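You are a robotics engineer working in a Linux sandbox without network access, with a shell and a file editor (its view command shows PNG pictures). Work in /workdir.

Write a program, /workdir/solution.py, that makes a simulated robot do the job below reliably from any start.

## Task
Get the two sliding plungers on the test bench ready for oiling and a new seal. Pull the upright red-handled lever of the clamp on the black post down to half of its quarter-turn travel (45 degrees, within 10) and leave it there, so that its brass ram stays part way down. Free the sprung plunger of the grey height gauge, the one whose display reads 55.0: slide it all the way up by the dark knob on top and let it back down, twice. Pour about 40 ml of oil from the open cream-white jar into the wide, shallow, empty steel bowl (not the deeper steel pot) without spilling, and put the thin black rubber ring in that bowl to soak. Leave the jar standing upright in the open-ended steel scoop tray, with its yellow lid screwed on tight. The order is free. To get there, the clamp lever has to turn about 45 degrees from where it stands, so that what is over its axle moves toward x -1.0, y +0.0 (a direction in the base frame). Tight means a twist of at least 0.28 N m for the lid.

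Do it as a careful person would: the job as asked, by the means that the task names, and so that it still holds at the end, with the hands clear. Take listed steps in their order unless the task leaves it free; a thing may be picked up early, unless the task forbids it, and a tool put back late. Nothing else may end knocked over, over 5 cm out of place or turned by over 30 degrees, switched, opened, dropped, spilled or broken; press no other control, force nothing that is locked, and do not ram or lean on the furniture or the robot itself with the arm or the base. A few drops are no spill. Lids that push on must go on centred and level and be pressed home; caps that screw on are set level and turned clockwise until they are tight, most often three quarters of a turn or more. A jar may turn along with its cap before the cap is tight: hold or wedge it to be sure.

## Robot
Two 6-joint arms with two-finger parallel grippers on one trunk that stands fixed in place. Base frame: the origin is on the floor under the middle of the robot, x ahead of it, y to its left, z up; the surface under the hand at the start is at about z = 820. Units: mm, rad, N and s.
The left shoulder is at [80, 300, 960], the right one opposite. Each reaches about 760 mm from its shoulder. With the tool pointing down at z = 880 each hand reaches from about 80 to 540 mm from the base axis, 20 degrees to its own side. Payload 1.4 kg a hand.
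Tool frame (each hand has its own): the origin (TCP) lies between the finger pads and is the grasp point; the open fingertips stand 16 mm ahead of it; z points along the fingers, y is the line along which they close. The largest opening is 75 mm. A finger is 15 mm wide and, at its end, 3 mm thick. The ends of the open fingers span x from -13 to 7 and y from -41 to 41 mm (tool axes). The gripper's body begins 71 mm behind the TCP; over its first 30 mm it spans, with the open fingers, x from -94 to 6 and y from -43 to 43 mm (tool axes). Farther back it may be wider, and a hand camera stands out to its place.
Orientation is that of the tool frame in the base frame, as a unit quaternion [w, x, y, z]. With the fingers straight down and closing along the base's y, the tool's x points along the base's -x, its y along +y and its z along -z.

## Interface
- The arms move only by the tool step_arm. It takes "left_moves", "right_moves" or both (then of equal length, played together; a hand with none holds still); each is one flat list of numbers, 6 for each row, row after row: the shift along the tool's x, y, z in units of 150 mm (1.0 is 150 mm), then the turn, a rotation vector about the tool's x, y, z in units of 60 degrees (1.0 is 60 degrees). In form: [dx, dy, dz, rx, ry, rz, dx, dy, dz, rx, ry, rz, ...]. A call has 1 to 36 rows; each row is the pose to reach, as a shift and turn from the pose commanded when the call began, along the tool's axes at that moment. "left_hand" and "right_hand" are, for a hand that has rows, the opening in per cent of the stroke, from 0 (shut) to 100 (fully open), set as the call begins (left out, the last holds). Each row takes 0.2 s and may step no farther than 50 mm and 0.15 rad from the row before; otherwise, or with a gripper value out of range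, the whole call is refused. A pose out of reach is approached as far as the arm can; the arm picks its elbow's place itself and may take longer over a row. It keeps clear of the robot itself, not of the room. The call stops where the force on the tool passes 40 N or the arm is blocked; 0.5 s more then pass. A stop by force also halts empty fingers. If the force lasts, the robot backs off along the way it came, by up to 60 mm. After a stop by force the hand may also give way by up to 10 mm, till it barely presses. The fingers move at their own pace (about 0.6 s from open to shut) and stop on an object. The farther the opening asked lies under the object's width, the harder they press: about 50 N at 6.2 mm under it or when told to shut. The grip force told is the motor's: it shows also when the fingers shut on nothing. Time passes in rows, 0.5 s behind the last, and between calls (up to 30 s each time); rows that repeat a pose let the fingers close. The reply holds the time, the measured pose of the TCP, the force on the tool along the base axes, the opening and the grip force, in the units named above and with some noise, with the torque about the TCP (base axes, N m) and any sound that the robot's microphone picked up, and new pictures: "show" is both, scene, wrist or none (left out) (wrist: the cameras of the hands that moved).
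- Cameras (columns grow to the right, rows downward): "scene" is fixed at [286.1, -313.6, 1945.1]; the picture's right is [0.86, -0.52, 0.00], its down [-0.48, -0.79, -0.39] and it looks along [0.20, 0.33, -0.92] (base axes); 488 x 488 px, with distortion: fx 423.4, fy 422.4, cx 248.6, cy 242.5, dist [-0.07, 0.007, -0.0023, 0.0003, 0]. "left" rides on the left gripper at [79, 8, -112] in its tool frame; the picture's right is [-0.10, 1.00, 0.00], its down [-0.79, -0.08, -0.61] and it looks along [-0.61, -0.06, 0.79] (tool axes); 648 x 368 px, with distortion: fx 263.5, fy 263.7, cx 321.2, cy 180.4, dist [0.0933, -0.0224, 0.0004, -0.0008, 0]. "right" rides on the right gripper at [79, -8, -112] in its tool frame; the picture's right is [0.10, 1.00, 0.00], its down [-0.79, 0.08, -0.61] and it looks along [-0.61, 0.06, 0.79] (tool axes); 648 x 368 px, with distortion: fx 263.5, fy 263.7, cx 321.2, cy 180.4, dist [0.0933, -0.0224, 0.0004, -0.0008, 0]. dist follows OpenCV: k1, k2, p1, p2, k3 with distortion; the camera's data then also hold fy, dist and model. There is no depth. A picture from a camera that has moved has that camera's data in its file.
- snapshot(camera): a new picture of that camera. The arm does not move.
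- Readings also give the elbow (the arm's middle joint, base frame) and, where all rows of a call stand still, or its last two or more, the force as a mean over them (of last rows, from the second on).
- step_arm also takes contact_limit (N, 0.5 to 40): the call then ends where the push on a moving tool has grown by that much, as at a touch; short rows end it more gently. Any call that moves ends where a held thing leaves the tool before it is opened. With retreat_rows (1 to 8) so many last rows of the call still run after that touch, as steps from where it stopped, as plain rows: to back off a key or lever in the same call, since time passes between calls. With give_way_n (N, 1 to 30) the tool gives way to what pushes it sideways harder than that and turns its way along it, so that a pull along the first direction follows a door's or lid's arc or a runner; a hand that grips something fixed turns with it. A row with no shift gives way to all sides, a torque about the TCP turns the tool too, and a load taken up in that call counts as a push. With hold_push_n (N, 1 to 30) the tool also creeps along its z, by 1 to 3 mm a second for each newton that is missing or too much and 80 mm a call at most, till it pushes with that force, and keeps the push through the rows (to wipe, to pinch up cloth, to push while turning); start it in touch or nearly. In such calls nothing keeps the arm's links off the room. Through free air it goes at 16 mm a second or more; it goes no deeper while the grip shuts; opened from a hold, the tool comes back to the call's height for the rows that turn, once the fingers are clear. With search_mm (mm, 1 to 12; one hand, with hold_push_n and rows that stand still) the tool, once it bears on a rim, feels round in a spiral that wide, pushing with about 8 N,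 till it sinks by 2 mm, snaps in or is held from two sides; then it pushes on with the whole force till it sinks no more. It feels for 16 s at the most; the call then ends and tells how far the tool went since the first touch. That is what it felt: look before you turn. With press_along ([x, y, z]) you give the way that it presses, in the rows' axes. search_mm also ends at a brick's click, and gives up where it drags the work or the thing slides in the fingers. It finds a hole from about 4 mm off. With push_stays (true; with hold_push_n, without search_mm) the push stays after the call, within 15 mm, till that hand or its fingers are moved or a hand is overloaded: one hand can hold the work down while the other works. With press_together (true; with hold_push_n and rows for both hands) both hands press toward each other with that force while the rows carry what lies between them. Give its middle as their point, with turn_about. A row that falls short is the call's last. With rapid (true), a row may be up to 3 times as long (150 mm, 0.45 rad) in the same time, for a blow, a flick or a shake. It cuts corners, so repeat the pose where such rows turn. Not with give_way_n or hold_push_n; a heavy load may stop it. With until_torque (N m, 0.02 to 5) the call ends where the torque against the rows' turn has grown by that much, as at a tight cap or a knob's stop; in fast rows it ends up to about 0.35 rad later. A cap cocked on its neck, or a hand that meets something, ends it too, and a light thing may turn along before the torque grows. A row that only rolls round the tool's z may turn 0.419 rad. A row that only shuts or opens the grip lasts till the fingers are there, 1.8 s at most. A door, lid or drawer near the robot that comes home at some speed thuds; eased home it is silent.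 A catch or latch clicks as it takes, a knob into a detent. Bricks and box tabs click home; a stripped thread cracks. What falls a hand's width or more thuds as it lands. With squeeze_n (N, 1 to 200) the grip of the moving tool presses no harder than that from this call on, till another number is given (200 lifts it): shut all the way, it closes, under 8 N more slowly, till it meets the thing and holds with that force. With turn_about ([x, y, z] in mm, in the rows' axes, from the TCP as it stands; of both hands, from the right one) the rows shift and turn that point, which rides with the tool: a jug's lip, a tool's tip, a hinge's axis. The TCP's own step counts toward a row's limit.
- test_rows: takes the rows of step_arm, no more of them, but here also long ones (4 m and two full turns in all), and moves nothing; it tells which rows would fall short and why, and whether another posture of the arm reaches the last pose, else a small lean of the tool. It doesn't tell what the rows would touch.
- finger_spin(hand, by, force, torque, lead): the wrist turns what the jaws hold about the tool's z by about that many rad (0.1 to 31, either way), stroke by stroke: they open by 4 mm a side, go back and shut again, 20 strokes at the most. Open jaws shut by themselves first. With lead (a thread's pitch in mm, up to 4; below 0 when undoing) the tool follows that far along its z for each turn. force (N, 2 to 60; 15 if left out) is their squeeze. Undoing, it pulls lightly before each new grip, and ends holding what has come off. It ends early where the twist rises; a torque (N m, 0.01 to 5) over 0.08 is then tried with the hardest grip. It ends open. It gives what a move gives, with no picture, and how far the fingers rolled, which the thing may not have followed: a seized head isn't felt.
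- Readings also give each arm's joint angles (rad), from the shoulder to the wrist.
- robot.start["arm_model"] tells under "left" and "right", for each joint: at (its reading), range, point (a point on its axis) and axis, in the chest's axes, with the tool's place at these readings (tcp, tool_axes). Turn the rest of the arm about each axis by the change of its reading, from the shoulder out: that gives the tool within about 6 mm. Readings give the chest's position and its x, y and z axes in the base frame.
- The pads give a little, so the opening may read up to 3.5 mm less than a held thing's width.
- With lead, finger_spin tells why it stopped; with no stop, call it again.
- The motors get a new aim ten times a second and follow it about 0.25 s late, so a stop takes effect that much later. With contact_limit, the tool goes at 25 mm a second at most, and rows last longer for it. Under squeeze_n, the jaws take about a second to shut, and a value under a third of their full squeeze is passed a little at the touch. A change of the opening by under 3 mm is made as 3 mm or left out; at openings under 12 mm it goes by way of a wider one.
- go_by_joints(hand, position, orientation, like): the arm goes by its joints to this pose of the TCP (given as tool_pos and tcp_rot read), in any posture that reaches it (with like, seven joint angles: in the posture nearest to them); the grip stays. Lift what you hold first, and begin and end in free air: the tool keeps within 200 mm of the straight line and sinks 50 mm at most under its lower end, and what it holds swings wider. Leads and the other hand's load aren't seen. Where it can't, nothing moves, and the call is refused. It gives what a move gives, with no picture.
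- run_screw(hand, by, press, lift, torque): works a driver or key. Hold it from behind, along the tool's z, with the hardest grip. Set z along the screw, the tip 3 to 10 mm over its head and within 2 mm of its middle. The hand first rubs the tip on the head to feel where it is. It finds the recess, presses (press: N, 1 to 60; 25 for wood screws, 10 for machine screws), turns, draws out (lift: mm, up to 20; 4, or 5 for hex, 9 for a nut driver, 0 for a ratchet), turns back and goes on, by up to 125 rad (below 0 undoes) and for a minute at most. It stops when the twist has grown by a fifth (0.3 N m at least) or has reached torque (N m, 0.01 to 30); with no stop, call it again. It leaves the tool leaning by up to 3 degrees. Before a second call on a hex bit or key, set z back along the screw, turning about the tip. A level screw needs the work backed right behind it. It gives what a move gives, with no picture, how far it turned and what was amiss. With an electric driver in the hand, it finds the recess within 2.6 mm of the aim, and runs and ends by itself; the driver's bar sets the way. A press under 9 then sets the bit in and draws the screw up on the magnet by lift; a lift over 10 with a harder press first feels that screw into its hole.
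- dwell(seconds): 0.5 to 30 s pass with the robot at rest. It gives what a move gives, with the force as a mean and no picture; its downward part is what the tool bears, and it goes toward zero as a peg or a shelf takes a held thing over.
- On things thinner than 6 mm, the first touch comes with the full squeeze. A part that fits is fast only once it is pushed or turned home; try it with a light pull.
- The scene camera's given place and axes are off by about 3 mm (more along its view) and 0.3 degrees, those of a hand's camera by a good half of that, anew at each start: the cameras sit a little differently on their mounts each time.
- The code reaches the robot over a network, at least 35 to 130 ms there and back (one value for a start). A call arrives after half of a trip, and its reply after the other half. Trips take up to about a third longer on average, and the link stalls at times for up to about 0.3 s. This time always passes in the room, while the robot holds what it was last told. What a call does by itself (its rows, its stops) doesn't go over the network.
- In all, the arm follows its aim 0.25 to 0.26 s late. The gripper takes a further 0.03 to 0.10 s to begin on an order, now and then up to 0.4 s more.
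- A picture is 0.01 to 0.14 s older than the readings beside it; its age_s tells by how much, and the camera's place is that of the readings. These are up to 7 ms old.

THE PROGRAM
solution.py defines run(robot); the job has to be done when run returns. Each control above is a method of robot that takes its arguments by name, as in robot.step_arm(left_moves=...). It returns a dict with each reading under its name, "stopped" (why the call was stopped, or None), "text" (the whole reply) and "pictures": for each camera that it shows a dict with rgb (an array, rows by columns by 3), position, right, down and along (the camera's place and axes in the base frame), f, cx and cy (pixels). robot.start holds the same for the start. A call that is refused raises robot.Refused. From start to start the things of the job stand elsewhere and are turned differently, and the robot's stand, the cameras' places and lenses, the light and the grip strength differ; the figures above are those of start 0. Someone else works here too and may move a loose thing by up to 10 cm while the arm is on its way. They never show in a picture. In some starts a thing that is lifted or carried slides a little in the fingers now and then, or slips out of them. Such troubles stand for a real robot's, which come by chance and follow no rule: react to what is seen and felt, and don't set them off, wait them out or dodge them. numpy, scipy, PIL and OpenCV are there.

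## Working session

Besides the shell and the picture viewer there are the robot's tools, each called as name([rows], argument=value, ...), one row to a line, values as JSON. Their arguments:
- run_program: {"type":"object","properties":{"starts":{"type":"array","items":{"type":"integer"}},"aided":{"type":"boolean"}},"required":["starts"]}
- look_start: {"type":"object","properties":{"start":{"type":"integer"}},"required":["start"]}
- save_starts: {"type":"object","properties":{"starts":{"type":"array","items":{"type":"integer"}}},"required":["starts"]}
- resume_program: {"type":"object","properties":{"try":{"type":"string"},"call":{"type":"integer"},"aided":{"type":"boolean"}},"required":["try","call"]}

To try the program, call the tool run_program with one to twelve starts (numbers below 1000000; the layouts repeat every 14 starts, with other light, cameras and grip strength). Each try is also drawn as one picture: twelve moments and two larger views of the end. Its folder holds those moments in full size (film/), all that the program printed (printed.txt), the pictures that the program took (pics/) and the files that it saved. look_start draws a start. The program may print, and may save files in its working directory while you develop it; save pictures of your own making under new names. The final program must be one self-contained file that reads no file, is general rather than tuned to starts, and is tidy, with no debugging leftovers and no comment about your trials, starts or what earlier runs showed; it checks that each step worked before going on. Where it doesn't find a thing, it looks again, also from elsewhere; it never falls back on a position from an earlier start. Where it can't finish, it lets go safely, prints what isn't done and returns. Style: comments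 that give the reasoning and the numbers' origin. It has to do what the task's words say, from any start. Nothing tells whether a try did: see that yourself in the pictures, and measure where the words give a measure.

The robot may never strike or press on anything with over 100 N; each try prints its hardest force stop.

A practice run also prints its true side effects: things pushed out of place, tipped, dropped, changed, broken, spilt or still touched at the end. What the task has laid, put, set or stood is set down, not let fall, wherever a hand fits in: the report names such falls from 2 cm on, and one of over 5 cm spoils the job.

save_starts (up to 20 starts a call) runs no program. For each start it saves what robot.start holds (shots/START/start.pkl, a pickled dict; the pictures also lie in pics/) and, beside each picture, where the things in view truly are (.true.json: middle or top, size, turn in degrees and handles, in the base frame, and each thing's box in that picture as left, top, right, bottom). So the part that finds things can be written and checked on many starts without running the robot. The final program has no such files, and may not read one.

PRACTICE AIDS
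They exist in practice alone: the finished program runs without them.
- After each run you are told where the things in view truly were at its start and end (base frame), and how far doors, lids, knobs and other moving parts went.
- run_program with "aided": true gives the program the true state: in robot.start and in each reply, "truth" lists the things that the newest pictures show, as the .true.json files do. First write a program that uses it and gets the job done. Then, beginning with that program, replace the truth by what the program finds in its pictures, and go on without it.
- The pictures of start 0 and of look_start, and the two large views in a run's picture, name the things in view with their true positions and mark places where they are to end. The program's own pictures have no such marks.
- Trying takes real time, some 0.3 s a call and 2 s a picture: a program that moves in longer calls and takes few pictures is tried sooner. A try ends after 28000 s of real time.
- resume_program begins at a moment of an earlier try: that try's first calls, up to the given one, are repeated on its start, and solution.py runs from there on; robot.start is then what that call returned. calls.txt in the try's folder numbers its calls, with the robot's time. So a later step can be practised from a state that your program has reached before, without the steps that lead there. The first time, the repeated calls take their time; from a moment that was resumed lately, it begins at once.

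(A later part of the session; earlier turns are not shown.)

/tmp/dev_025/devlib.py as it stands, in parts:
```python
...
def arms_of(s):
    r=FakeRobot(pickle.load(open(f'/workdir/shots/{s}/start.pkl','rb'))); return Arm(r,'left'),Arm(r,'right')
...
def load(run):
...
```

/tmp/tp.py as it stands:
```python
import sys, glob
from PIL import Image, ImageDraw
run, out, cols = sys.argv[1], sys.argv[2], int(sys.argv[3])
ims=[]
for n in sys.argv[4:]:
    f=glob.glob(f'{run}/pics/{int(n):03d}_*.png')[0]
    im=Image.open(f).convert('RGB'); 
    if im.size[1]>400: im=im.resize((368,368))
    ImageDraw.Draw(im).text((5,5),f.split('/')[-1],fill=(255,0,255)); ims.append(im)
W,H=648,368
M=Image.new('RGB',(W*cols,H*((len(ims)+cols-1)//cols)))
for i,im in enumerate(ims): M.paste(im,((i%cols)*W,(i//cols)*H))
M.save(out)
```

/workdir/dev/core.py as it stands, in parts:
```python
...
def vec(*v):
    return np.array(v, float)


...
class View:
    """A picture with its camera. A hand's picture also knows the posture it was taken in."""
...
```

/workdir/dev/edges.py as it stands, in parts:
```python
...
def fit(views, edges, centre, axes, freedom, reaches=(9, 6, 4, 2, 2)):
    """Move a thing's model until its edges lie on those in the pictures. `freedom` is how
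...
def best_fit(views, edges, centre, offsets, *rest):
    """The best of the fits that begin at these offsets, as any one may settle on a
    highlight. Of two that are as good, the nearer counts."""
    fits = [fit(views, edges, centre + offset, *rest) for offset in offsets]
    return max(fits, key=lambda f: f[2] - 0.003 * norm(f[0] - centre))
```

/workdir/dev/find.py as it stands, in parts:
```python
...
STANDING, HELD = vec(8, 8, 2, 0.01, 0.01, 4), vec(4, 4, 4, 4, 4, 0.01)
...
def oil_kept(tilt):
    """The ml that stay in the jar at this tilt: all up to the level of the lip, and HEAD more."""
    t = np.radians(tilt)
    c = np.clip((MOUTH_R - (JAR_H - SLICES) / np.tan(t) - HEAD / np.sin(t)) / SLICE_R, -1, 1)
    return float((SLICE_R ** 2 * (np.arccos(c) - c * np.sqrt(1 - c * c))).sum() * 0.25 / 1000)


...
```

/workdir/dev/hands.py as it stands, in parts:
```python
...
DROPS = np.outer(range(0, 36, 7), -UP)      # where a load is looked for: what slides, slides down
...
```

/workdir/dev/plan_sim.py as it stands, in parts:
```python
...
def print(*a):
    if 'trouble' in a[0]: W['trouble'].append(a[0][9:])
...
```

View /workdir/v/035_ends.png

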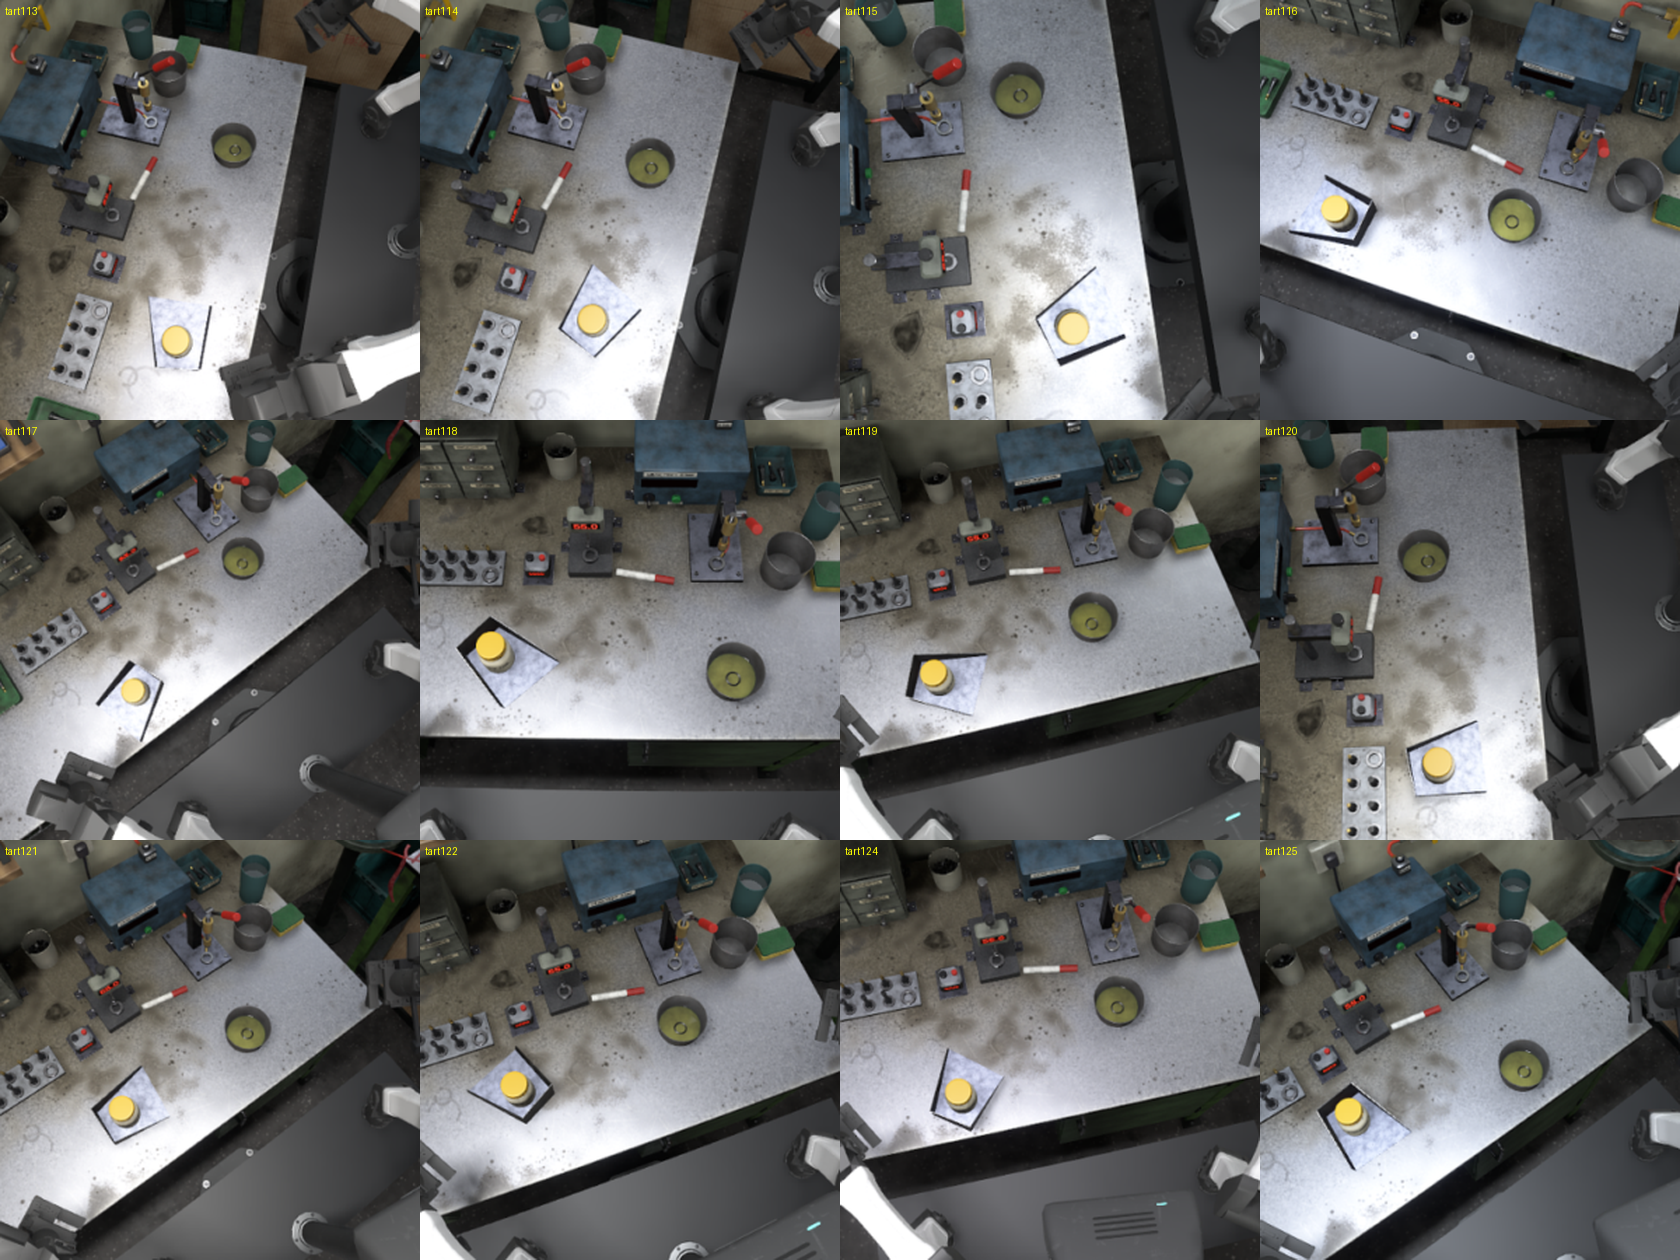

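View /workdir/runs/035_start119/film.png

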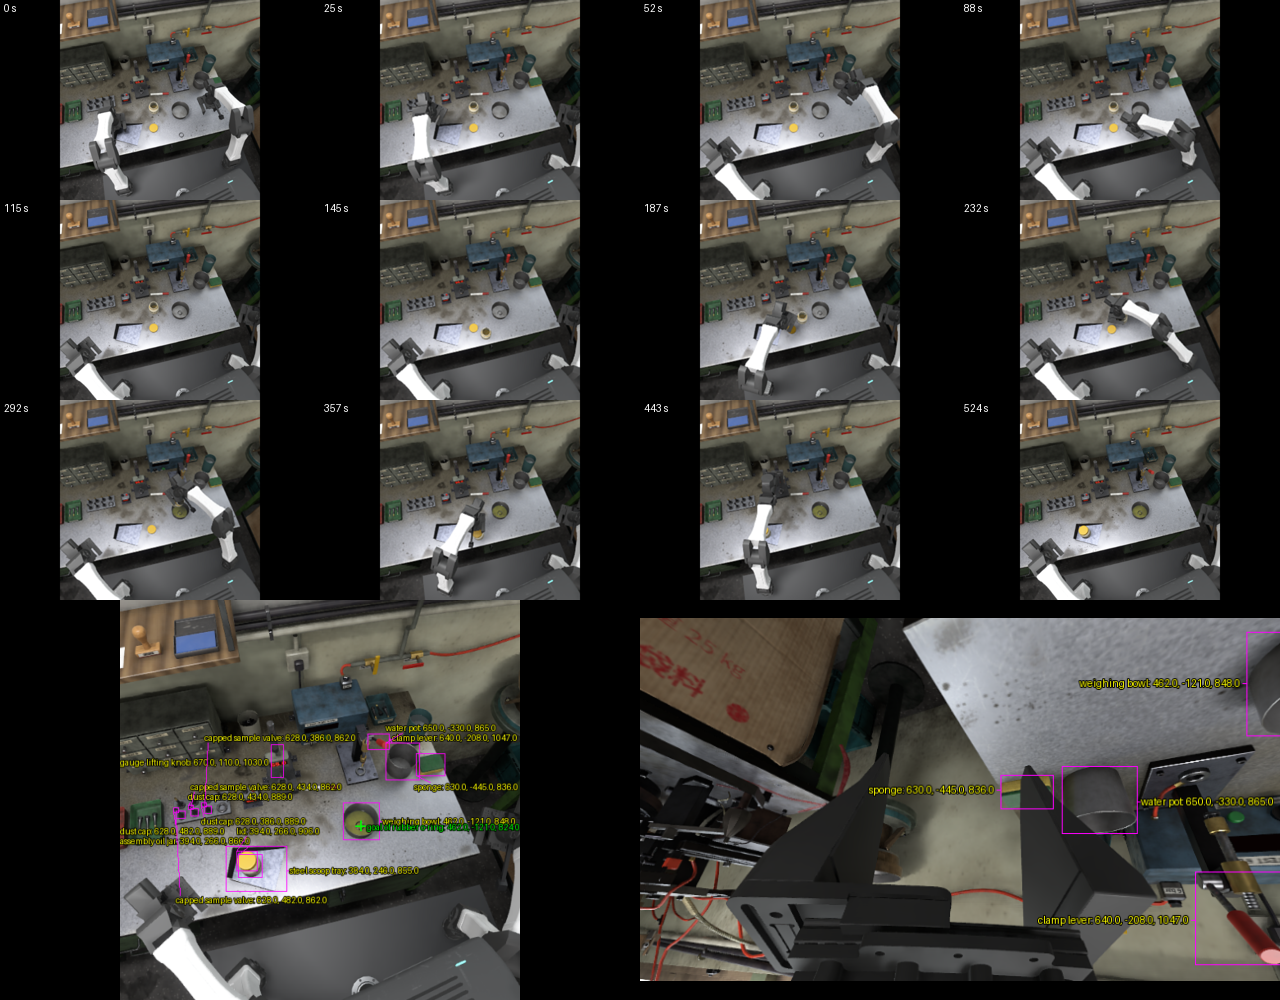

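```bash
cd /workdir; cut -c1-150 runs/035_start119/calls.txt | sed -n 1,6p; echo ...; awk 'NR>=125 && NR<=260' runs/035_start119/calls.txt | cut -c1-110; ls runs/035_start119/pics | tr '\n' ' ' | sed 's/[0-9]*_[a-z]*.json //g'
```

```text
1 1.4 s step_arm
2 3.3 s step_arm
3 4.7 s step_arm
4 6.6 s step_arm
5 8.1 s step_arm
6 8.2 s snapshot
...
125 183.4 s snapshot
126 186.7 s step_arm
127 186.8 s snapshot
128 188.5 s step_arm
129 188.5 s snapshot
130 191.5 s step_arm
131 191.5 s snapshot
132 193.6 s step_arm
133 193.6 s snapshot
134 195.9 s step_arm
135 195.9 s snapshot
136 197.5 s step_arm
137 199.0 s step_arm
138 199.1 s snapshot
139 201.6 s step_arm
140 201.7 s snapshot
141 205.2 s step_arm
142 205.3 s snapshot
143 208.6 s step_arm
144 208.7 s snapshot
145 210.4 s step_arm
146 210.5 s snapshot
147 213.4 s step_arm
148 213.5 s snapshot
149 215.5 s step_arm
150 215.6 s snapshot
151 217.8 s step_arm
152 217.8 s snapshot
153 219.4 s step_arm
154 219.4 s snapshot
155 227.2 s step_arm
156 228.0 s step_arm
157 228.0 s snapshot
158 229.0 s step_arm
159 229.1 s snapshot
160 230.4 s step_arm
161 230.5 s snapshot
162 232.2 s step_arm
163 234.1 s step_arm
164 235.3 s step_arm
165 235.3 s snapshot
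166 236.9 s step_arm
167 236.9 s snapshot
168 238.4 s step_arm
169 238.4 s snapshot
170 239.5 s step_arm
171 241.3 s step_arm
172 242.0 s step_arm
173 243.8 s step_arm
174 245.9 s step_arm
175 246.0 s snapshot
176 250.3 s step_arm
177 254.8 s step_arm
178 255.7 s step_arm
179 255.7 s snapshot
180 256.7 s step_arm
181 256.7 s snapshot
182 257.9 s step_arm
183 257.9 s snapshot
184 259.7 s step_arm
185 261.7 s step_arm
186 262.8 s step_arm
187 262.9 s snapshot
188 265.0 s step_arm
189 265.0 s snapshot
190 266.9 s step_arm
191 267.0 s snapshot
192 269.3 s step_arm
193 269.3 s snapshot
194 270.8 s step_arm
195 270.8 s snapshot
196 271.0 s snapshot
197 274.7 s step_arm
198 274.8 s snapshot
199 280.1 s step_arm
200 286.6 s step_arm
201 291.5 s step_arm
202 292.7 s step_arm
203 292.7 s snapshot
204 295.0 s step_arm
205 295.1 s snapshot
206 296.8 s step_arm
207 296.8 s snapshot
208 298.9 s step_arm
209 298.9 s snapshot
210 300.4 s step_arm
211 300.5 s snapshot
212 301.3 s step_arm
213 303.3 s step_arm
214 304.1 s step_arm
215 306.2 s step_arm
216 308.1 s step_arm
217 308.8 s step_arm
218 309.6 s step_arm
219 310.4 s step_arm
220 310.4 s snapshot
221 311.6 s step_arm
222 311.6 s snapshot
223 312.8 s step_arm
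224 312.9 s snapshot
225 314.6 s step_arm
226 316.4 s step_arm
227 317.4 s step_arm
228 321.5 s step_arm
229 321.6 s snapshot
230 324.9 s step_arm
231 325.6 s step_arm
232 325.6 s snapshot
233 326.6 s step_arm
234 326.7 s snapshot
235 327.8 s step_arm
236 327.9 s snapshot
237 329.6 s step_arm
238 331.6 s step_arm
239 332.9 s step_arm
240 333.0 s snapshot
241 334.9 s step_arm
242 334.9 s snapshot
243 337.4 s step_arm
244 337.4 s snapshot
245 337.5 s snapshot
246 338.8 s step_arm
247 340.0 s step_arm
248 342.9 s step_arm
249 345.1 s step_arm
250 345.9 s step_arm
251 351.0 s step_arm
252 352.2 s step_arm
253 353.5 s step_arm
254 353.6 s snapshot
255 354.9 s step_arm
256 354.9 s snapshot
257 357.1 s step_arm
258 357.2 s snapshot
259 359.4 s step_arm
260 359.5 s snapshot
000_left.png 000_right.png 000_scene.png 007_left.png 009_left.png 012_left.png 014_left.png 017_left.png 019_left.png 021_left.png 024_left.png 026_left.png 029_left.png 032_right.png 035_right.png 037_right.png 040_right.png 042_right.png 044_right.png 047_right.png 049_right.png 051_right.png 054_right.png 056_scene.png 060_right.png 062_right.png 070_right.png 081_right.png 083_scene.png 086_left.png 089_left.png 091_left.png 095_left.png 098_left.png 100_left.png 102_left.png 109_left.png 115_right.png 117_right.png 119_right.png 124_right.png 126_right.png 127_right.png 129_right.png 140_scene.png 142_left.png 144_left.png 146_left.png 149_left.png 151_left.png 153_left.png 155_left.png 157_left.png 161_right.png 163_right.png 165_right.png 168_right.png 170_right.png 172_right.png 174_right.png 176_right.png 178_scene.png 181_right.png 183_right.png 185_right.png 190_right.png 192_right.png 194_right.png 201_right.png 205_right.png 207_right.png 209_right.png 214_right.png 216_right.png 218_right.png 220_right.png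 222_right.png 223_right.png 226_right.png 232_right.png 234_right.png 236_right.png 238_right.png 240_right.png 250_right.png 252_right.png 254_right.png 259_scene.png 262_left.png 264_left.png 266_left.png 270_left.png 272_left.png 274_left.png 275_left.png 285_left.png 287_left.png 290_left.png 292_left.png 294_left.png 297_right.png 299_right.png 328_left.png 330_left.png 333_left.png 335_left.png 337_left.png 338_left.png 346_left.png 350_left.png 352_left.png 355_left.png 368_left.png 383_left.png 389_right.png 391_right.png 393_right.png 402_right.png 405_right.png 
```

```bash
cd /workdir/dev; cat devlib.py; cat spy.py
```

```text
import pickle,sys,os,time
from core import *
np.set_printoptions(precision=2,suppress=True,linewidth=170)
class FakeRobot:
    def __init__(s,start): s.start=start
def arms_of(s):
    r=FakeRobot(pickle.load(open(f'/workdir/shots/{s}/start.pkl','rb'))); return Arm(r,'left'),Arm(r,'right')
def save(name,rgb,sc=1):
    if sc!=1: rgb=cv2.resize(rgb,None,fx=sc,fy=sc,interpolation=cv2.INTER_CUBIC)
    cv2.imwrite('/workdir/v/'+name+'.png',rgb[...,::-1] if rgb.ndim==3 else rgb)
def tile(ims,cols):
    h=max(i.shape[0] for i in ims); w=max(i.shape[1] for i in ims); rows=(len(ims)+cols-1)//cols
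    M=np.zeros((rows*h,cols*w,3),np.uint8)
    for k,i in enumerate(ims): M[k//cols*h:k//cols*h+i.shape[0],k%cols*w:k%cols*w+i.shape[1]]=i if i.ndim==3 else i[...,None]
    return M
import glob
def load(run):
    if not os.path.isdir(run): run=sorted(glob.glob(f'/workdir/runs/{run}*'))[-1]
    d=pickle.load(open(run+'/log.pkl','rb')); arms={}
    for k,x in d['arms'].items(): a=Arm.__new__(Arm); a.__dict__.update(x); a.load=None; arms[k]=a
    V=[]
    for x in d['views']: v=View.__new__(View); v.__dict__.update(x); v.arm=arms.get(x['arm']); V.append(v)
    for v in V:
        if v.rgb.ndim<3: v.rgb=cv2.imdecode(v.rgb,1); v.clear=cv2.imdecode(v.clear,0)
    d['V']=V; d['A']=arms; return d
def truth(T,name): return next((t for t in T if t['name']==name and 'centre' in t),None)
def draw(v,curves,box=None,sc=4,gamma=1):
    if box is None:
        uv=v.pixels(np.vstack(curves)); lo=np.maximum(uv.min(0)-15,0).astype(int); hi=(uv.max(0)+15).astype(int); box=(*lo,*hi)
    im=v.rgb[box[1]:box[3],box[0]:box[2]]; im=(255*(im/255.)**gamma).astype(np.uint8)
    im=cv2.resize(im,None,fx=sc,fy=sc,interpolation=cv2.INTER_CUBIC)
    cols=[(255,0,0),(0,255,0),(0,128,255),(255,0,255),(0,255,255)]
    for k,c in enumerate(curves):
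        for u in (v.pixels(c)-box[:2]+.5)*sc-.5: cv2.circle(im,(int(round(u[0])),int(round(u[1]))),1,cols[k%5],-1)
    return im
def side_view(v,c,w,h0,h1,sc=5,gamma=0.7,n=None):
    d=unit((c-v.o)*[1,1,0]) if n is None else n; r=np.cross(d,UP); a,b=np.meshgrid(np.arange(-w,w,1/sc),np.arange(h1,h0,-1/sc))
    G=at_height(c,0)+a[...,None]*r+b[...,None]*UP
    im=cv2.remap(v.rgb,v.pixels(G).astype(np.float32),None,cv2.INTER_CUBIC); im=(255*(im/255.)**gamma).astype(np.uint8)
    for k in range(-w//10*10,w,10): im[::4,int((k+w)*sc)]=(255,0,0) if k==0 else (0,255,0)
    for k in range(h0//10*10+10,h1,10):
        im[int((h1-k)*sc),::4]=(0,255,0); cv2.putText(im,str(k),(0,int((h1-k)*sc)),0,.4,(255,255,0))
    return im
exec(open('/workdir/dev/edges.py').read())
def shape_fit(views,edges,x0,sig,reaches=(4,3,2,2,2)):
    x=np.array(x0,float); sig=np.array(sig,float)
    for reach in reaches:
        J,S,C=[],[],[]
        for v in views:
            E=edges(v,x); D=[edges(v,x+np.eye(len(x))[k]*1e-4) for k in range(len(x))]
            for g,(cur,name,kind) in enumerate(E):
                if any(len(d[g][0][0])!=len(cur[0]) for d in D): continue
                p,n,s,c=find_edges(v,cur,name,kind,reach)
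                if not len(p): continue
                idx=[np.flatnonzero((cur[0]==q).all(1))[0] for q in p]; uv=v.pixels(p)
                J.append(np.stack([((v.pixels(d[g][0][0][idx])-uv)*n).sum(1)*1e4 for d in D],1)*sig); S.append(s); C.append(c)
        J,S,C=np.vstack(J),np.concatenate(S),np.concatenate(C); st=np.zeros(len(x))
        for wd in (reach/2,reach/3,reach/4,reach/4):
            w=C/(1+((S-J@st)/wd)**2)**2; st=np.linalg.solve(J.T@(J*w[:,None])+np.eye(len(x)),J.T@(w*S))
        x+=st*sig
    return x,float((C*(np.abs(S)<1)).mean())
def plot(x,ys,lo=None,hi=None,w=560,h=300,title='',xt=5,cols=None):
    im=np.full((h,w,3),255,np.uint8); ys=[np.asarray(y,float) for y in ys]
    lo=min(np.nanmin(y) for y in ys) if lo is None else lo; hi=max(np.nanmax(y) for y in ys) if hi is None else hi
    X=lambda a:(np.asarray(a)-x[0])/(x[-1]-x[0])*(w-1); Y=lambda a:(h-15)*(1-(a-lo)/(hi-lo+1e-9))
    for t in np.arange(np.ceil(x[0]/xt)*xt,x[-1],xt): cv2.line(im,(int(X(t)),0),(int(X(t)),h),(220,220,220)); cv2.putText(im,'%g'%t,(int(X(t))-6,h-3),0,.35,(0,0,0))
    C=cols or [(255,0,0),(0,160,0),(0,0,255),(255,0,255),(0,180,180),(200,150,0),(0,0,0),(128,128,128)]
    for k,y in enumerate(ys):
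        ok=np.isfinite(y); cv2.polylines(im,[(np.c_[X(x),np.clip(Y(np.nan_to_num(y)),-50,h+50)][ok]*16).astype(np.int32)],False,C[k%len(C)],1,cv2.LINE_AA,4)
    cv2.putText(im,f'{title} [{lo:.3g},{hi:.3g}]',(3,12),0,.45,(0,0,0)); cv2.rectangle(im,(0,0),(w-1,h-1),(0,0,0)); return im
SURV=[f'022_start{s}' for s in (28,29,30,31,32,33,34,36,37,38,40,41)]+['006']
def survey(run):
    d=load(run); T={}
    for v in [None]+d['V']:
        for t in (d['truth0'] if v is None else v.truth or []):
            T.setdefault(t['name']+('' if 'centre' in t else ' goal'),t)
    return d,T
exec(open('/workdir/dev/models.py').read())
for _p in ('find','hands','job'): exec(open(f'/workdir/dev/{_p}.py').read())
NAMES=dict(ring='rubber o-ring',lid='lid',bowl='weighing bowl',jar='assembly oil jar')

RUNS25=['024']+sorted(os.path.basename(p) for p in glob.glob('/workdir/runs/025_*'))
def remask(v):
    o,R=v.o,v.R; arm=v.arm; v.clear=np.full(v.rgb.shape[:2],255,np.uint8); v.o,v.R=arm.eye,arm.eye_axes
    for side in (-1,1): cv2.fillConvexPoly(v.clear,cv2.convexHull(v.pixels(finger_corners(v.opening,side)).astype(np.int32)),0)
    v.clear[int(v.pixels(vec(7,0,-70))[0,1]):]=0; v.clear=cv2.erode(v.clear,np.ones((11,11),np.uint8)); v.o,v.R=o,R


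import pickle as _pk, builtins as _bi, traceback as _tb
_f=open('out.txt','w')
def P(*a): _bi.print(*a,file=_f,flush=True)
def print(*a): P('>>>',*a); _bi.print(*a)
class Spy:
    def __init__(s,r): s.r=r; s.start=r.start; s.Refused=r.Refused; s.log=[]; s.tag=''; s.truth=r.start.get('truth'); s.n=0; s.t=0
    def __getattr__(s,n):
        f=getattr(s.r,n)
        def g(**kw):
            r=f(**kw); s.n+=1; s.t=r.get('time',s.t)
            if r.get('truth'): s.truth=r['truth']
            if r.get('stopped'): P('   STOP',s.n,r['stopped'][:110])
            snd=[l for l in r['text'].split('\n') if 'heard' in l]
            if snd: P('   ',snd)
            s.log.append((n,kw,{k:x for k,x in r.items() if k!='pictures'},s.tag)); return r
        return g
_views=[]; _spy=[]; _plays=[]; _arms=[]; _fits=[]; _stack=[]
_quiet=[]
_TN={'body':'assembly oil jar','ring':'rubber o-ring','lid':'lid','bowl':'weighing bowl','jar':'assembly oil jar','closed_jar':'assembly oil jar','tray':'steel scoop tray goal','knob':'gauge lifting knob','lever':'clamp lever'}
def _tr(n):
    t=next((t for t in _spy[0].truth or [] if t['name']==_TN.get(n,n)),None)
    return '' if not t else ' '.join(f'{k[0]}={t[k]}' for k in ('centre','top','tilt','now') if k in t)
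_vi=View.__init__
def _init(self,*a,**k):
    _vi(self,*a,**k); self.i=len(_views); _views.append(self); self.tag='.'.join(_stack[-2:]); self.call=_spy[0].n; self.truth=_spy[0].truth
    if self.arm: self.opening=self.arm.opening
View.__init__=_init
_pl=Arm.play
def _play(self,qs,opening=None,**o):
    e=dict(side=self.side,q0=self.q.copy(),qs=np.array(qs),opening=opening,o=o,call=_spy[0].n,tag='.'.join(_stack)); _plays.append(e)
    try: _pl(self,qs,opening,**o)
    finally:
        e.update(q1=self.q.copy(),F=self.force,T=self.torque,open=self.opening)
        if 'look_round' not in _stack and 'park' not in _stack and 'travel' not in _stack:
            P(f'    {_spy[0].n} {self.side[0]} n{len(qs)} p={self.p.round(1)} e={(self.p-self.true_pose(qs[-1])[0]).round(1)} F={self.force.round(0)} o={self.opening}'+(f' T={self.torque[2]:.2f}/{self.other.torque[2]:.2f}' if 'twist' in _stack else ''))
Arm.play=_play
_ai=Arm.__init__
def _ainit(self,*a): _ai(self,*a); _arms.append(self)
Arm.__init__=_ainit
_fit=fit
def fit(views,edges,centre,axes,freedom,*a):
    r=_fit(views,edges,centre,axes,freedom,*a); n=edges.__name__[:-6]
    _fits.append(dict(views=[v.i for v in views],name=n,c0=centre,a0=axes,r=r,tag='.'.join(_stack),clear=None if views[0].clear is _views[views[0].i].clear else np.packbits(views[0].clear>0),freedom=freedom))
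    if 'look_round' not in _stack and not _quiet: P(f'  fit v{views[-1].i} {n} {r[0].round(1)} d={(r[0]-centre).round(1)} tilt={np.degrees(np.arccos(min(1,r[1][2,2]))):.1f} share={r[2]:.2f}',_tr(n))
    return r
_oh=oil_height
def oil_height(ps):
    h=_oh(ps); P('  OIL',h,h and round(oil_volume(h),1),[(float(SLICES[np.nanargmax(p)]),round(float(np.nanmax(p)),2)) for p in ps if np.isfinite(p).any()]); return h
_la=lever_angle
def lever_angle(*a):
    r=_la(*a); P('  LEVER',r,_tr('lever')); return r
def _wrap(cls,name):
    f=getattr(cls,name)
    def g(self,*a,**k):
        _stack.append(name); _spy[0].tag=name
        if name not in('travel','park','see','twist','clear_hands','watch'): P(f'[{_spy[0].n} t{_spy[0].t}] {name}',*[getattr(x,'name',getattr(x,'side',np.round(x,1) if isinstance(x,(np.ndarray,float)) and np.ndim(x)<2 else '')) for x in a])
        try: return f(self,*a,**k)
        finally:
            _stack.pop()
            if name=='look_round': P('  found',[(t.name,t.sure,None if t.foot is None else t.foot[:2].round()) for t in self.loose],self.front,self.gauge,self.clamp)
    setattr(cls,name,g)
for _n in 'look_round check_places see travel park carry approach shut_on lower set_down move clear_hands put_away watch jar_hangs soak_ring take_ring pour_oil gauge_oil tip_out stow_jar twist start_lid tighten put_in_tray home_in free_plunger pull_lever'.split(): _wrap(Job,_n)
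_run=run
def run(robot):
    np.set_printoptions(precision=2,suppress=True,linewidth=200)
    r=Spy(robot); _spy.append(r)
    try: _run(r)
    except Exception: P(_tb.format_exc()); raise
    finally:
        arms={a.side:{k:x for k,x in a.__dict__.items() if k not in('robot','other','load')} for a in _arms}
        V=[dict(v.__dict__,arm=v.arm.side if v.arm else None,rgb=cv2.imencode('.png',v.rgb)[1],clear=cv2.imencode('.png',v.clear)[1]) for v in _views]
        _pk.dump(dict(arms=arms,views=V,calls=r.log,truth0=robot.start.get('truth'),plays=_plays,fits=_fits,start={k:x for k,x in robot.start.items() if k!='pictures'}),open('log.pkl','wb'))
_fo=Arm.follow
def _follow(self,poses,step=25.0,most=0,hold=0,**o):
    _fo(self,poses,step,most,hold,**o)
    if hold>=20:
        self.look(); ax=self.load.pose()[1][:,2]; gx=(poses[-1][1]@self.load.axes)[:,2]
        P('  HOLD aimed %.1f believed %.1f'%(np.degrees(np.arccos(gx[2])),np.degrees(np.arccos(ax[2]))),_tr('jar'))
Arm.follow=_follow
_me=Load.measure
def _measure(self,view):
    _quiet.append(1); n=len(_fits); r=_me(self,view); _quiet.pop()
    if not self.hidden:
        c,a=self.pose(); P(f'  held v{view.i} {self.thing.name} {c.round(1)} tilt={np.degrees(np.arccos(min(1,a[2,2]))):.1f} slid={r:.1f}',np.round([f['r'][2] for f in _fits[n:]],2),_tr(self.thing.name.replace(' ','_')))
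    return r
Load.measure=_measure
```

```bash
cd /workdir; python3 /tmp/tp.py runs/035_start119 v/119a.png 3 205 207 209 222 223 226 232 234 240 250 252 254; cat runs/035_start119/pics/209_right.json
```

```text
{"position": [318.1, -61.8, 1008.6], "right": [-0.9913, 0.1316, -0.0007], "down": [0.1026, 0.7762, 0.6221], "along": [0.0825, 0.6167, -0.7829], "f": 263.5, "cx": 321.2, "cy": 180.4, "fy": 263.7, "dist": [0.0933, -0.0224, 0.0004, -0.0008, 0], "model": "radial", "age_s": 0.038}
```

View /workdir/v/119a.png

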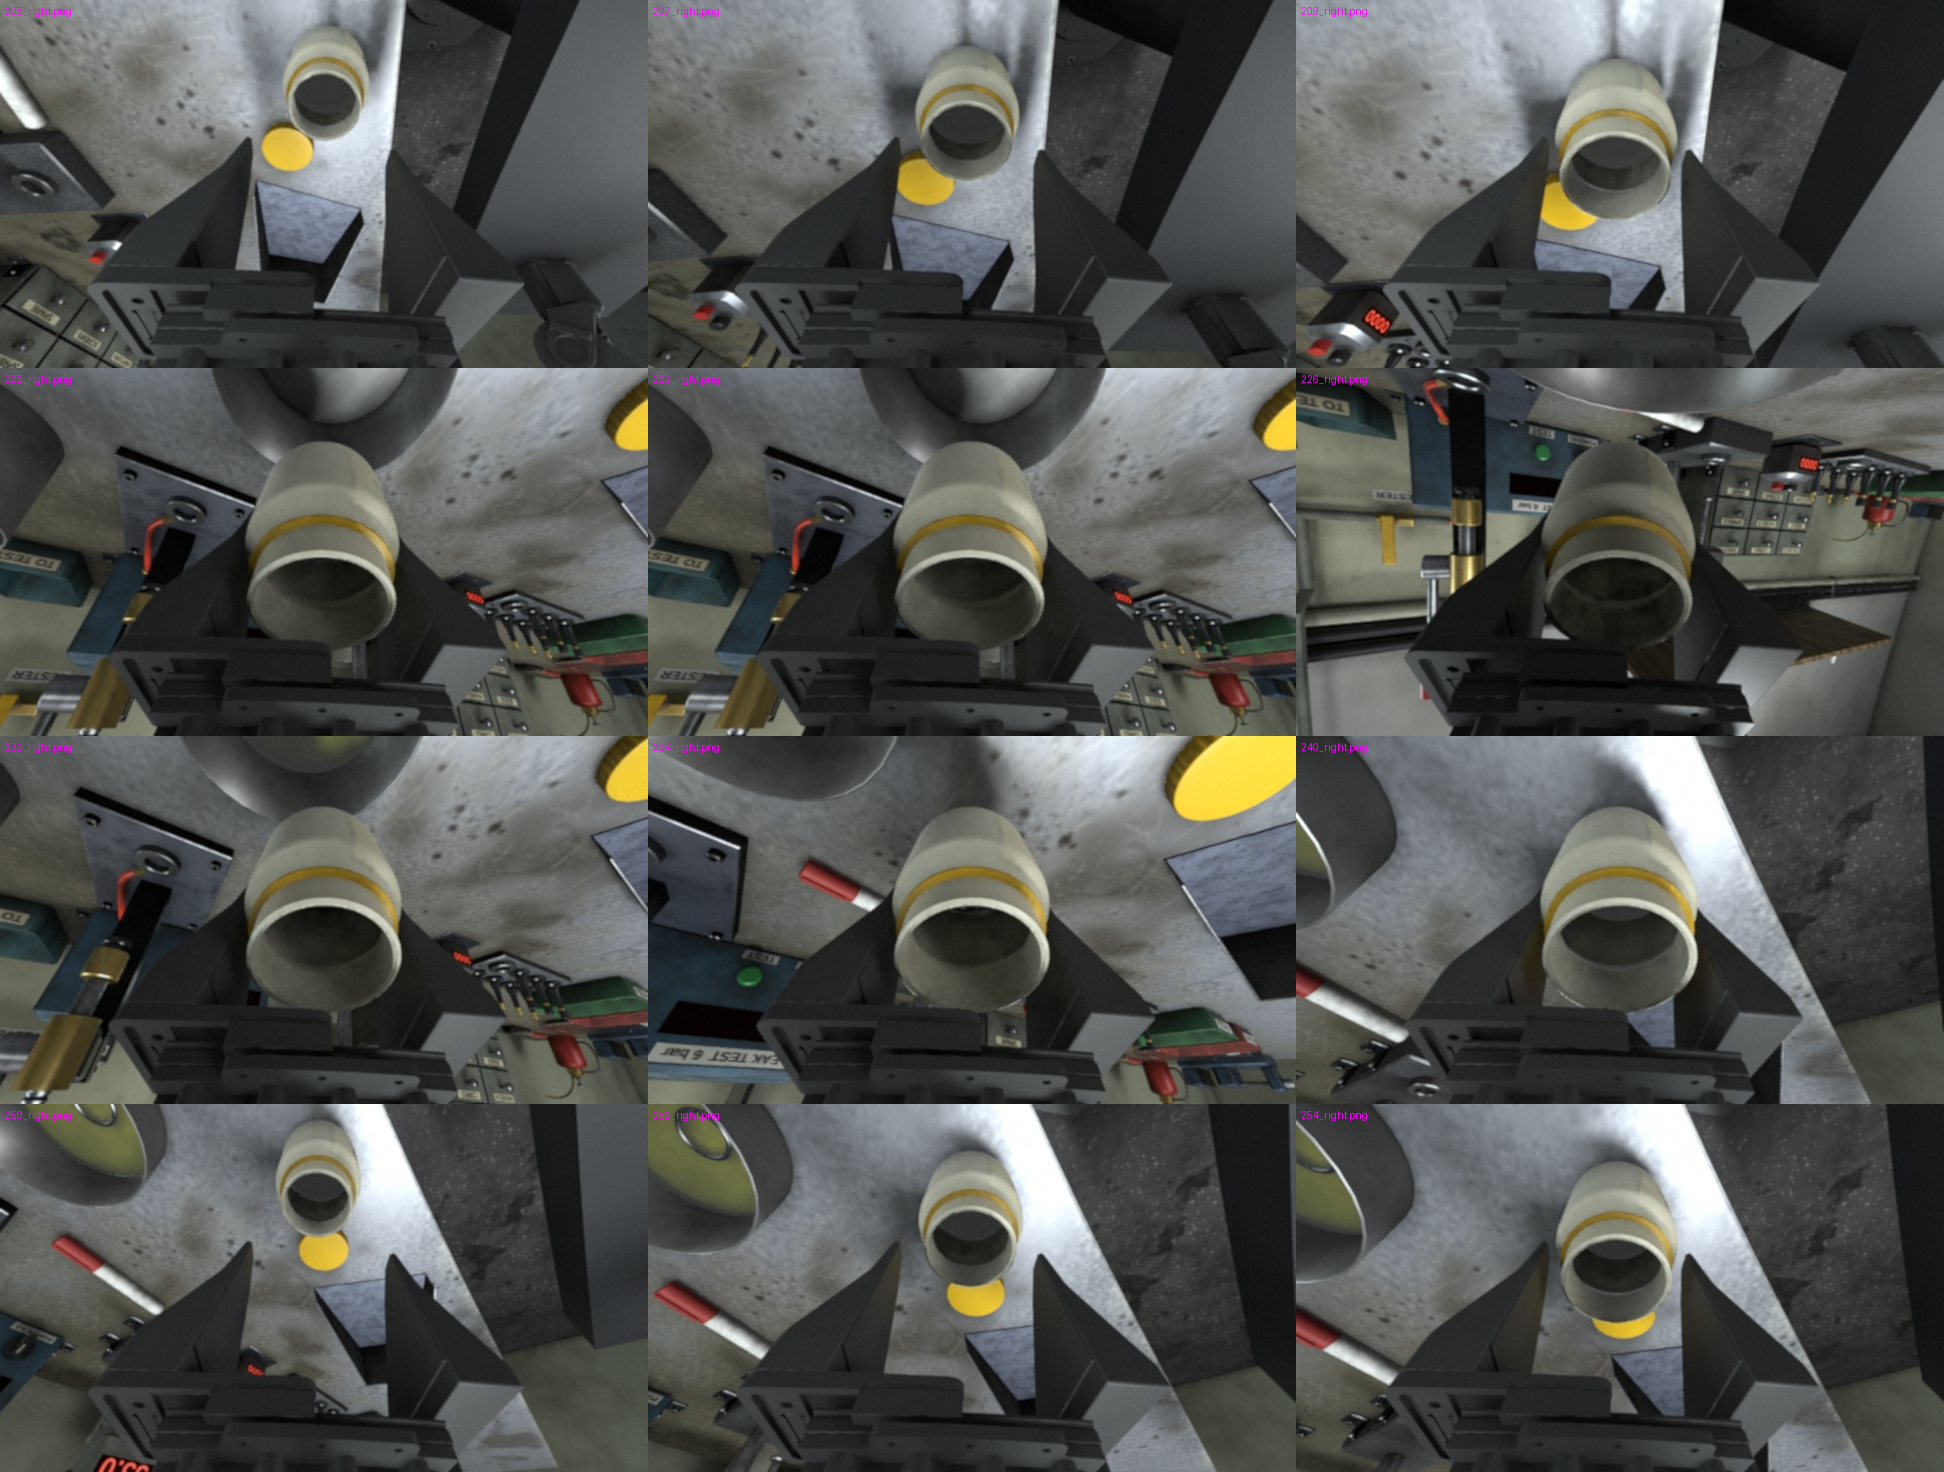

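```bash
cd /workdir/dev; cat > t81.py <<'EOF'
from devlib import *
import json,glob,sys
from PIL import Image
L,Rr=arms_of(sorted(os.listdir('/workdir/shots'),key=lambda s:s)[0])
def inhand(f,opening=66,start=None):
    j=json.load(open(f[:-4]+'.json')); j['rgb']=np.array(Image.open(f).convert('RGB'))
    arm=L if 'left' in f else Rr
    arm.opening=opening; arm.errors[:]=0
    v=View(j,arm)
    # tool frame as seen from above: z up along -tool z
    F=np.diag([-1.,1,-1]); v.o,v.R=F@arm.eye,F@arm.eye_axes
    foot=vec(0,0,-38) if start is None else start
    c,a,s=best_fit([v],jar_edges,foot,DROPS,np.eye(3),HELD)
    c,a,s=fit([v],jar_edges,c,a,HELD)
    return c,a,s
if __name__=='__main__':
    run=sys.argv[1]
    for n in sys.argv[2:]:
        f=glob.glob(f'/workdir/runs/{run}/pics/{int(n):03d}_*.png')[0]
        c,a,s=inhand(f)
        print(n,c.round(1),'grip pt',(c+38*a[:,2]).round(1),'lean',np.degrees(a[:2,2]).round(1),round(s,2))
EOF
python3 t81.py 035_start119 214 216 218 220 222 223 226 232 234 236 238 240
python3 - <<'EOF'
import sys; sys.path.insert(0,'/workdir/dev')
from devlib import *
for t in range(50,92,3): print(t,round(oil_kept(t),1),end=' | ')
EOF
```

```text
214 [ -4.8  -0.7 -37.5] grip pt [-4.9 -0.9  0.5] lean [-0.2 -0.3] 0.93
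216 [ -5.1  -0.6 -36.3] grip pt [-5.4 -0.8  1.7] lean [-0.5 -0.3] 0.93
218 [ -5.   -0.6 -36.4] grip pt [-5.3 -0.9  1.6] lean [-0.4 -0.3] 0.97
220 [ -4.6  -0.5 -39.8] grip pt [-4.1 -0.7 -1.8] lean [ 0.7 -0.3] 0.84
222 [ -4.9  -0.6 -37.3] grip pt [-5.  -0.8  0.7] lean [-0.1 -0.3] 0.9
223 [ -4.9  -0.6 -37.3] grip pt [-5.  -0.8  0.7] lean [-0.1 -0.3] 0.89
226 [ -5.4  -0.4 -36.7] grip pt [-5.4 -0.7  1.3] lean [-0.1 -0.4] 0.88
232 [ -5.4  -0.9 -37.2] grip pt [-8.  -0.8  0.7] lean [-3.9  0. ] 0.86
234 [ -5.5  -0.8 -36.9] grip pt [-8.1 -0.8  1. ] lean [-3.9 -0. ] 0.91
236 [ -5.3  -0.9 -37.5] grip pt [-7.9 -0.9  0.5] lean [-3.9  0.1] 0.92
238 [ -5.2  -0.9 -38.1] grip pt [-7.7 -0.9 -0.2] lean [-3.7  0.1] 0.92
240 [ -5.2  -0.8 -38.1] grip pt [-7.7 -0.8 -0.2] lean [-3.7 -0. ] 0.96
50 176.6 | 53 168.3 | 56 158.6 | 59 147.3 | 62 134.3 | 65 120.9 | 68 107.5 | 71 94.4 | 74 81.8 | 77 69.6 | 80 58.0 | 83 47.0 | 86 36.7 | 89 27.2 | 
```

```bash
cd /workdir/dev; cat > t82.py <<'EOF'
from devlib import *
import time
for run in sorted(glob.glob('/workdir/runs/034_*'))+sorted(glob.glob('/workdir/runs/031_*'))+sorted(glob.glob('/workdir/runs/029_*')):
    if not os.path.exists(run+'/log.pkl'): continue
    d=load(run); out=[]
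    for v in d['V']:
        if v.tag in('tip_out.watch','pour_oil.tip_out') and v.arm:
            F=np.diag([-1.,1,-1]); v.o,v.R=F@v.arm.eye,F@v.arm.eye_axes
            t=time.process_time()
            c,a,s=best_fit([v],jar_edges,out[-1][0] if out else vec(-3,0,-38),DROPS,out[-1][1] if out else np.eye(3),HELD)
            out.append((c,a,s,time.process_time()-t))
    print(run[-12:],' | '.join(f'{np.degrees(a[:2,2]).round(1)} {s:.2f} {t:.2f}s' for c,a,s,t in out))
EOF
python3 t82.py; ls /workdir/runs/035_start116/pics | grep png | tr '\n' ' ' | sed 's/.png//g; s/_left/l/g; s/_right/r/g; s/_scene/S/g'; echo; ls /workdir/runs/035_start124/pics | grep png | tr '\n' ' ' | sed 's/.png//g; s/_left/l/g; s/_right/r/g; s/_scene/S/g'
```

```text
034_start104 [-0.1 -0.3] 0.86 0.11s | [ 0.4 -0.3] 0.95 0.11s | [ 0.3 -0.6] 0.83 0.11s | [-0.2 -0.5] 0.93 0.11s
034_start107 [ 0.6 -0.3] 0.87 0.11s | [ 0.2 -0.5] 0.84 0.10s | [0.4 0. ] 0.84 0.10s | [-0.1 -0.2] 0.86 0.10s
034_start108 [ 0.6 -0.7] 0.87 0.11s | [-0.1  0.5] 0.84 0.11s
034_start110 [-0.6 -0.6] 0.84 0.10s | [-0.1 -0.6] 0.83 0.10s | [ 0.1 -0.4] 0.86 0.10s | [ 0.6 -0.5] 0.80 0.10s
034_start111 [ 0.4 -0.9] 0.87 0.10s | [ 0.5 -0.6] 0.93 0.10s | [ 0.4 -0.3] 0.91 0.10s | [ 0.3 -0.4] 0.92 0.10s
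034_start112 [ 1.  -0.5] 0.81 0.11s | [-0.1 -0.9] 0.87 0.11s
/034_start51 [-0.2  0.1] 0.95 0.11s | [-0.6  0.1] 0.86 0.11s | [-0.2 -0.2] 0.89 0.11s | [-0.5 -0.2] 0.90 0.11s
/034_start59 [ 0.7 -0.3] 0.94 0.11s | [ 1.  -0.3] 0.90 0.11s
/029_start68 
/029_start69 
/029_start72 
/029_start77 
/029_start80 
000l 000r 000S 007l 009l 012l 014l 017l 019l 022l 024l 026l 029l 032r 035r 037r 040r 042r 044r 047r 049r 051r 054r 056S 060r 062r 070r 081r 084S 087l 089l 092l 097l 099l 101l 103l 110l 115r 117r 119r 124r 126r 128r 131r 133r 134r 136r 143r 145r 147r 149r 151r 161r 163r 166r 170r 172r 173r 175r 178r 188S 191r 193r 195r 200r 202r 204r 210r 215r 217r 219r 223r 226r 227r 229r 231r 241S 244l 246l 248l 252l 254l 261l 265r 267r 269r 274r 276r 278r 280r 282r 283r 285r 291r 293r 295r 298r 300r 309r 311r 313r 319S 322l 324l 326l 330l 332l 334l 335l 345l 347l 349l 351l 353l 357r 359r 389l 391l 393l 395l 397l 398l 406l 410l 412l 415l 429l 445l 451r 453r 455r 464r 466r 
000l 000r 000S 007l 009l 012l 014l 017l 019l 022l 024l 026l 029l 032r 035r 037r 040r 042r 044r 047r 049r 051r 054r 056S 060r 062r 070r 081r 083S 086r 089r 091r 095r 098r 100r 107r 112r 114r 116r 121r 123r 125r 127r 130r 132r 133r 135r 142r 144r 146r 148r 150r 153r 162r 165r 167r 172S 175l 177l 179l 184l 186l 188l 189l 199l 201l 203l 206l 208l 210l 213r 215r 245l 247l 250l 252l 253l 254S 255l 257l 259l 268S 270l 272l 274l 276l 278l 280l 283l 285l 288r 290r 292r 294r 296r 299r 301r 303r 305S 308l 310l 312l 316l 318l 319l 328l 332l 334l 336l 349l 363l 368r 370r 372r 382r 384r 
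```

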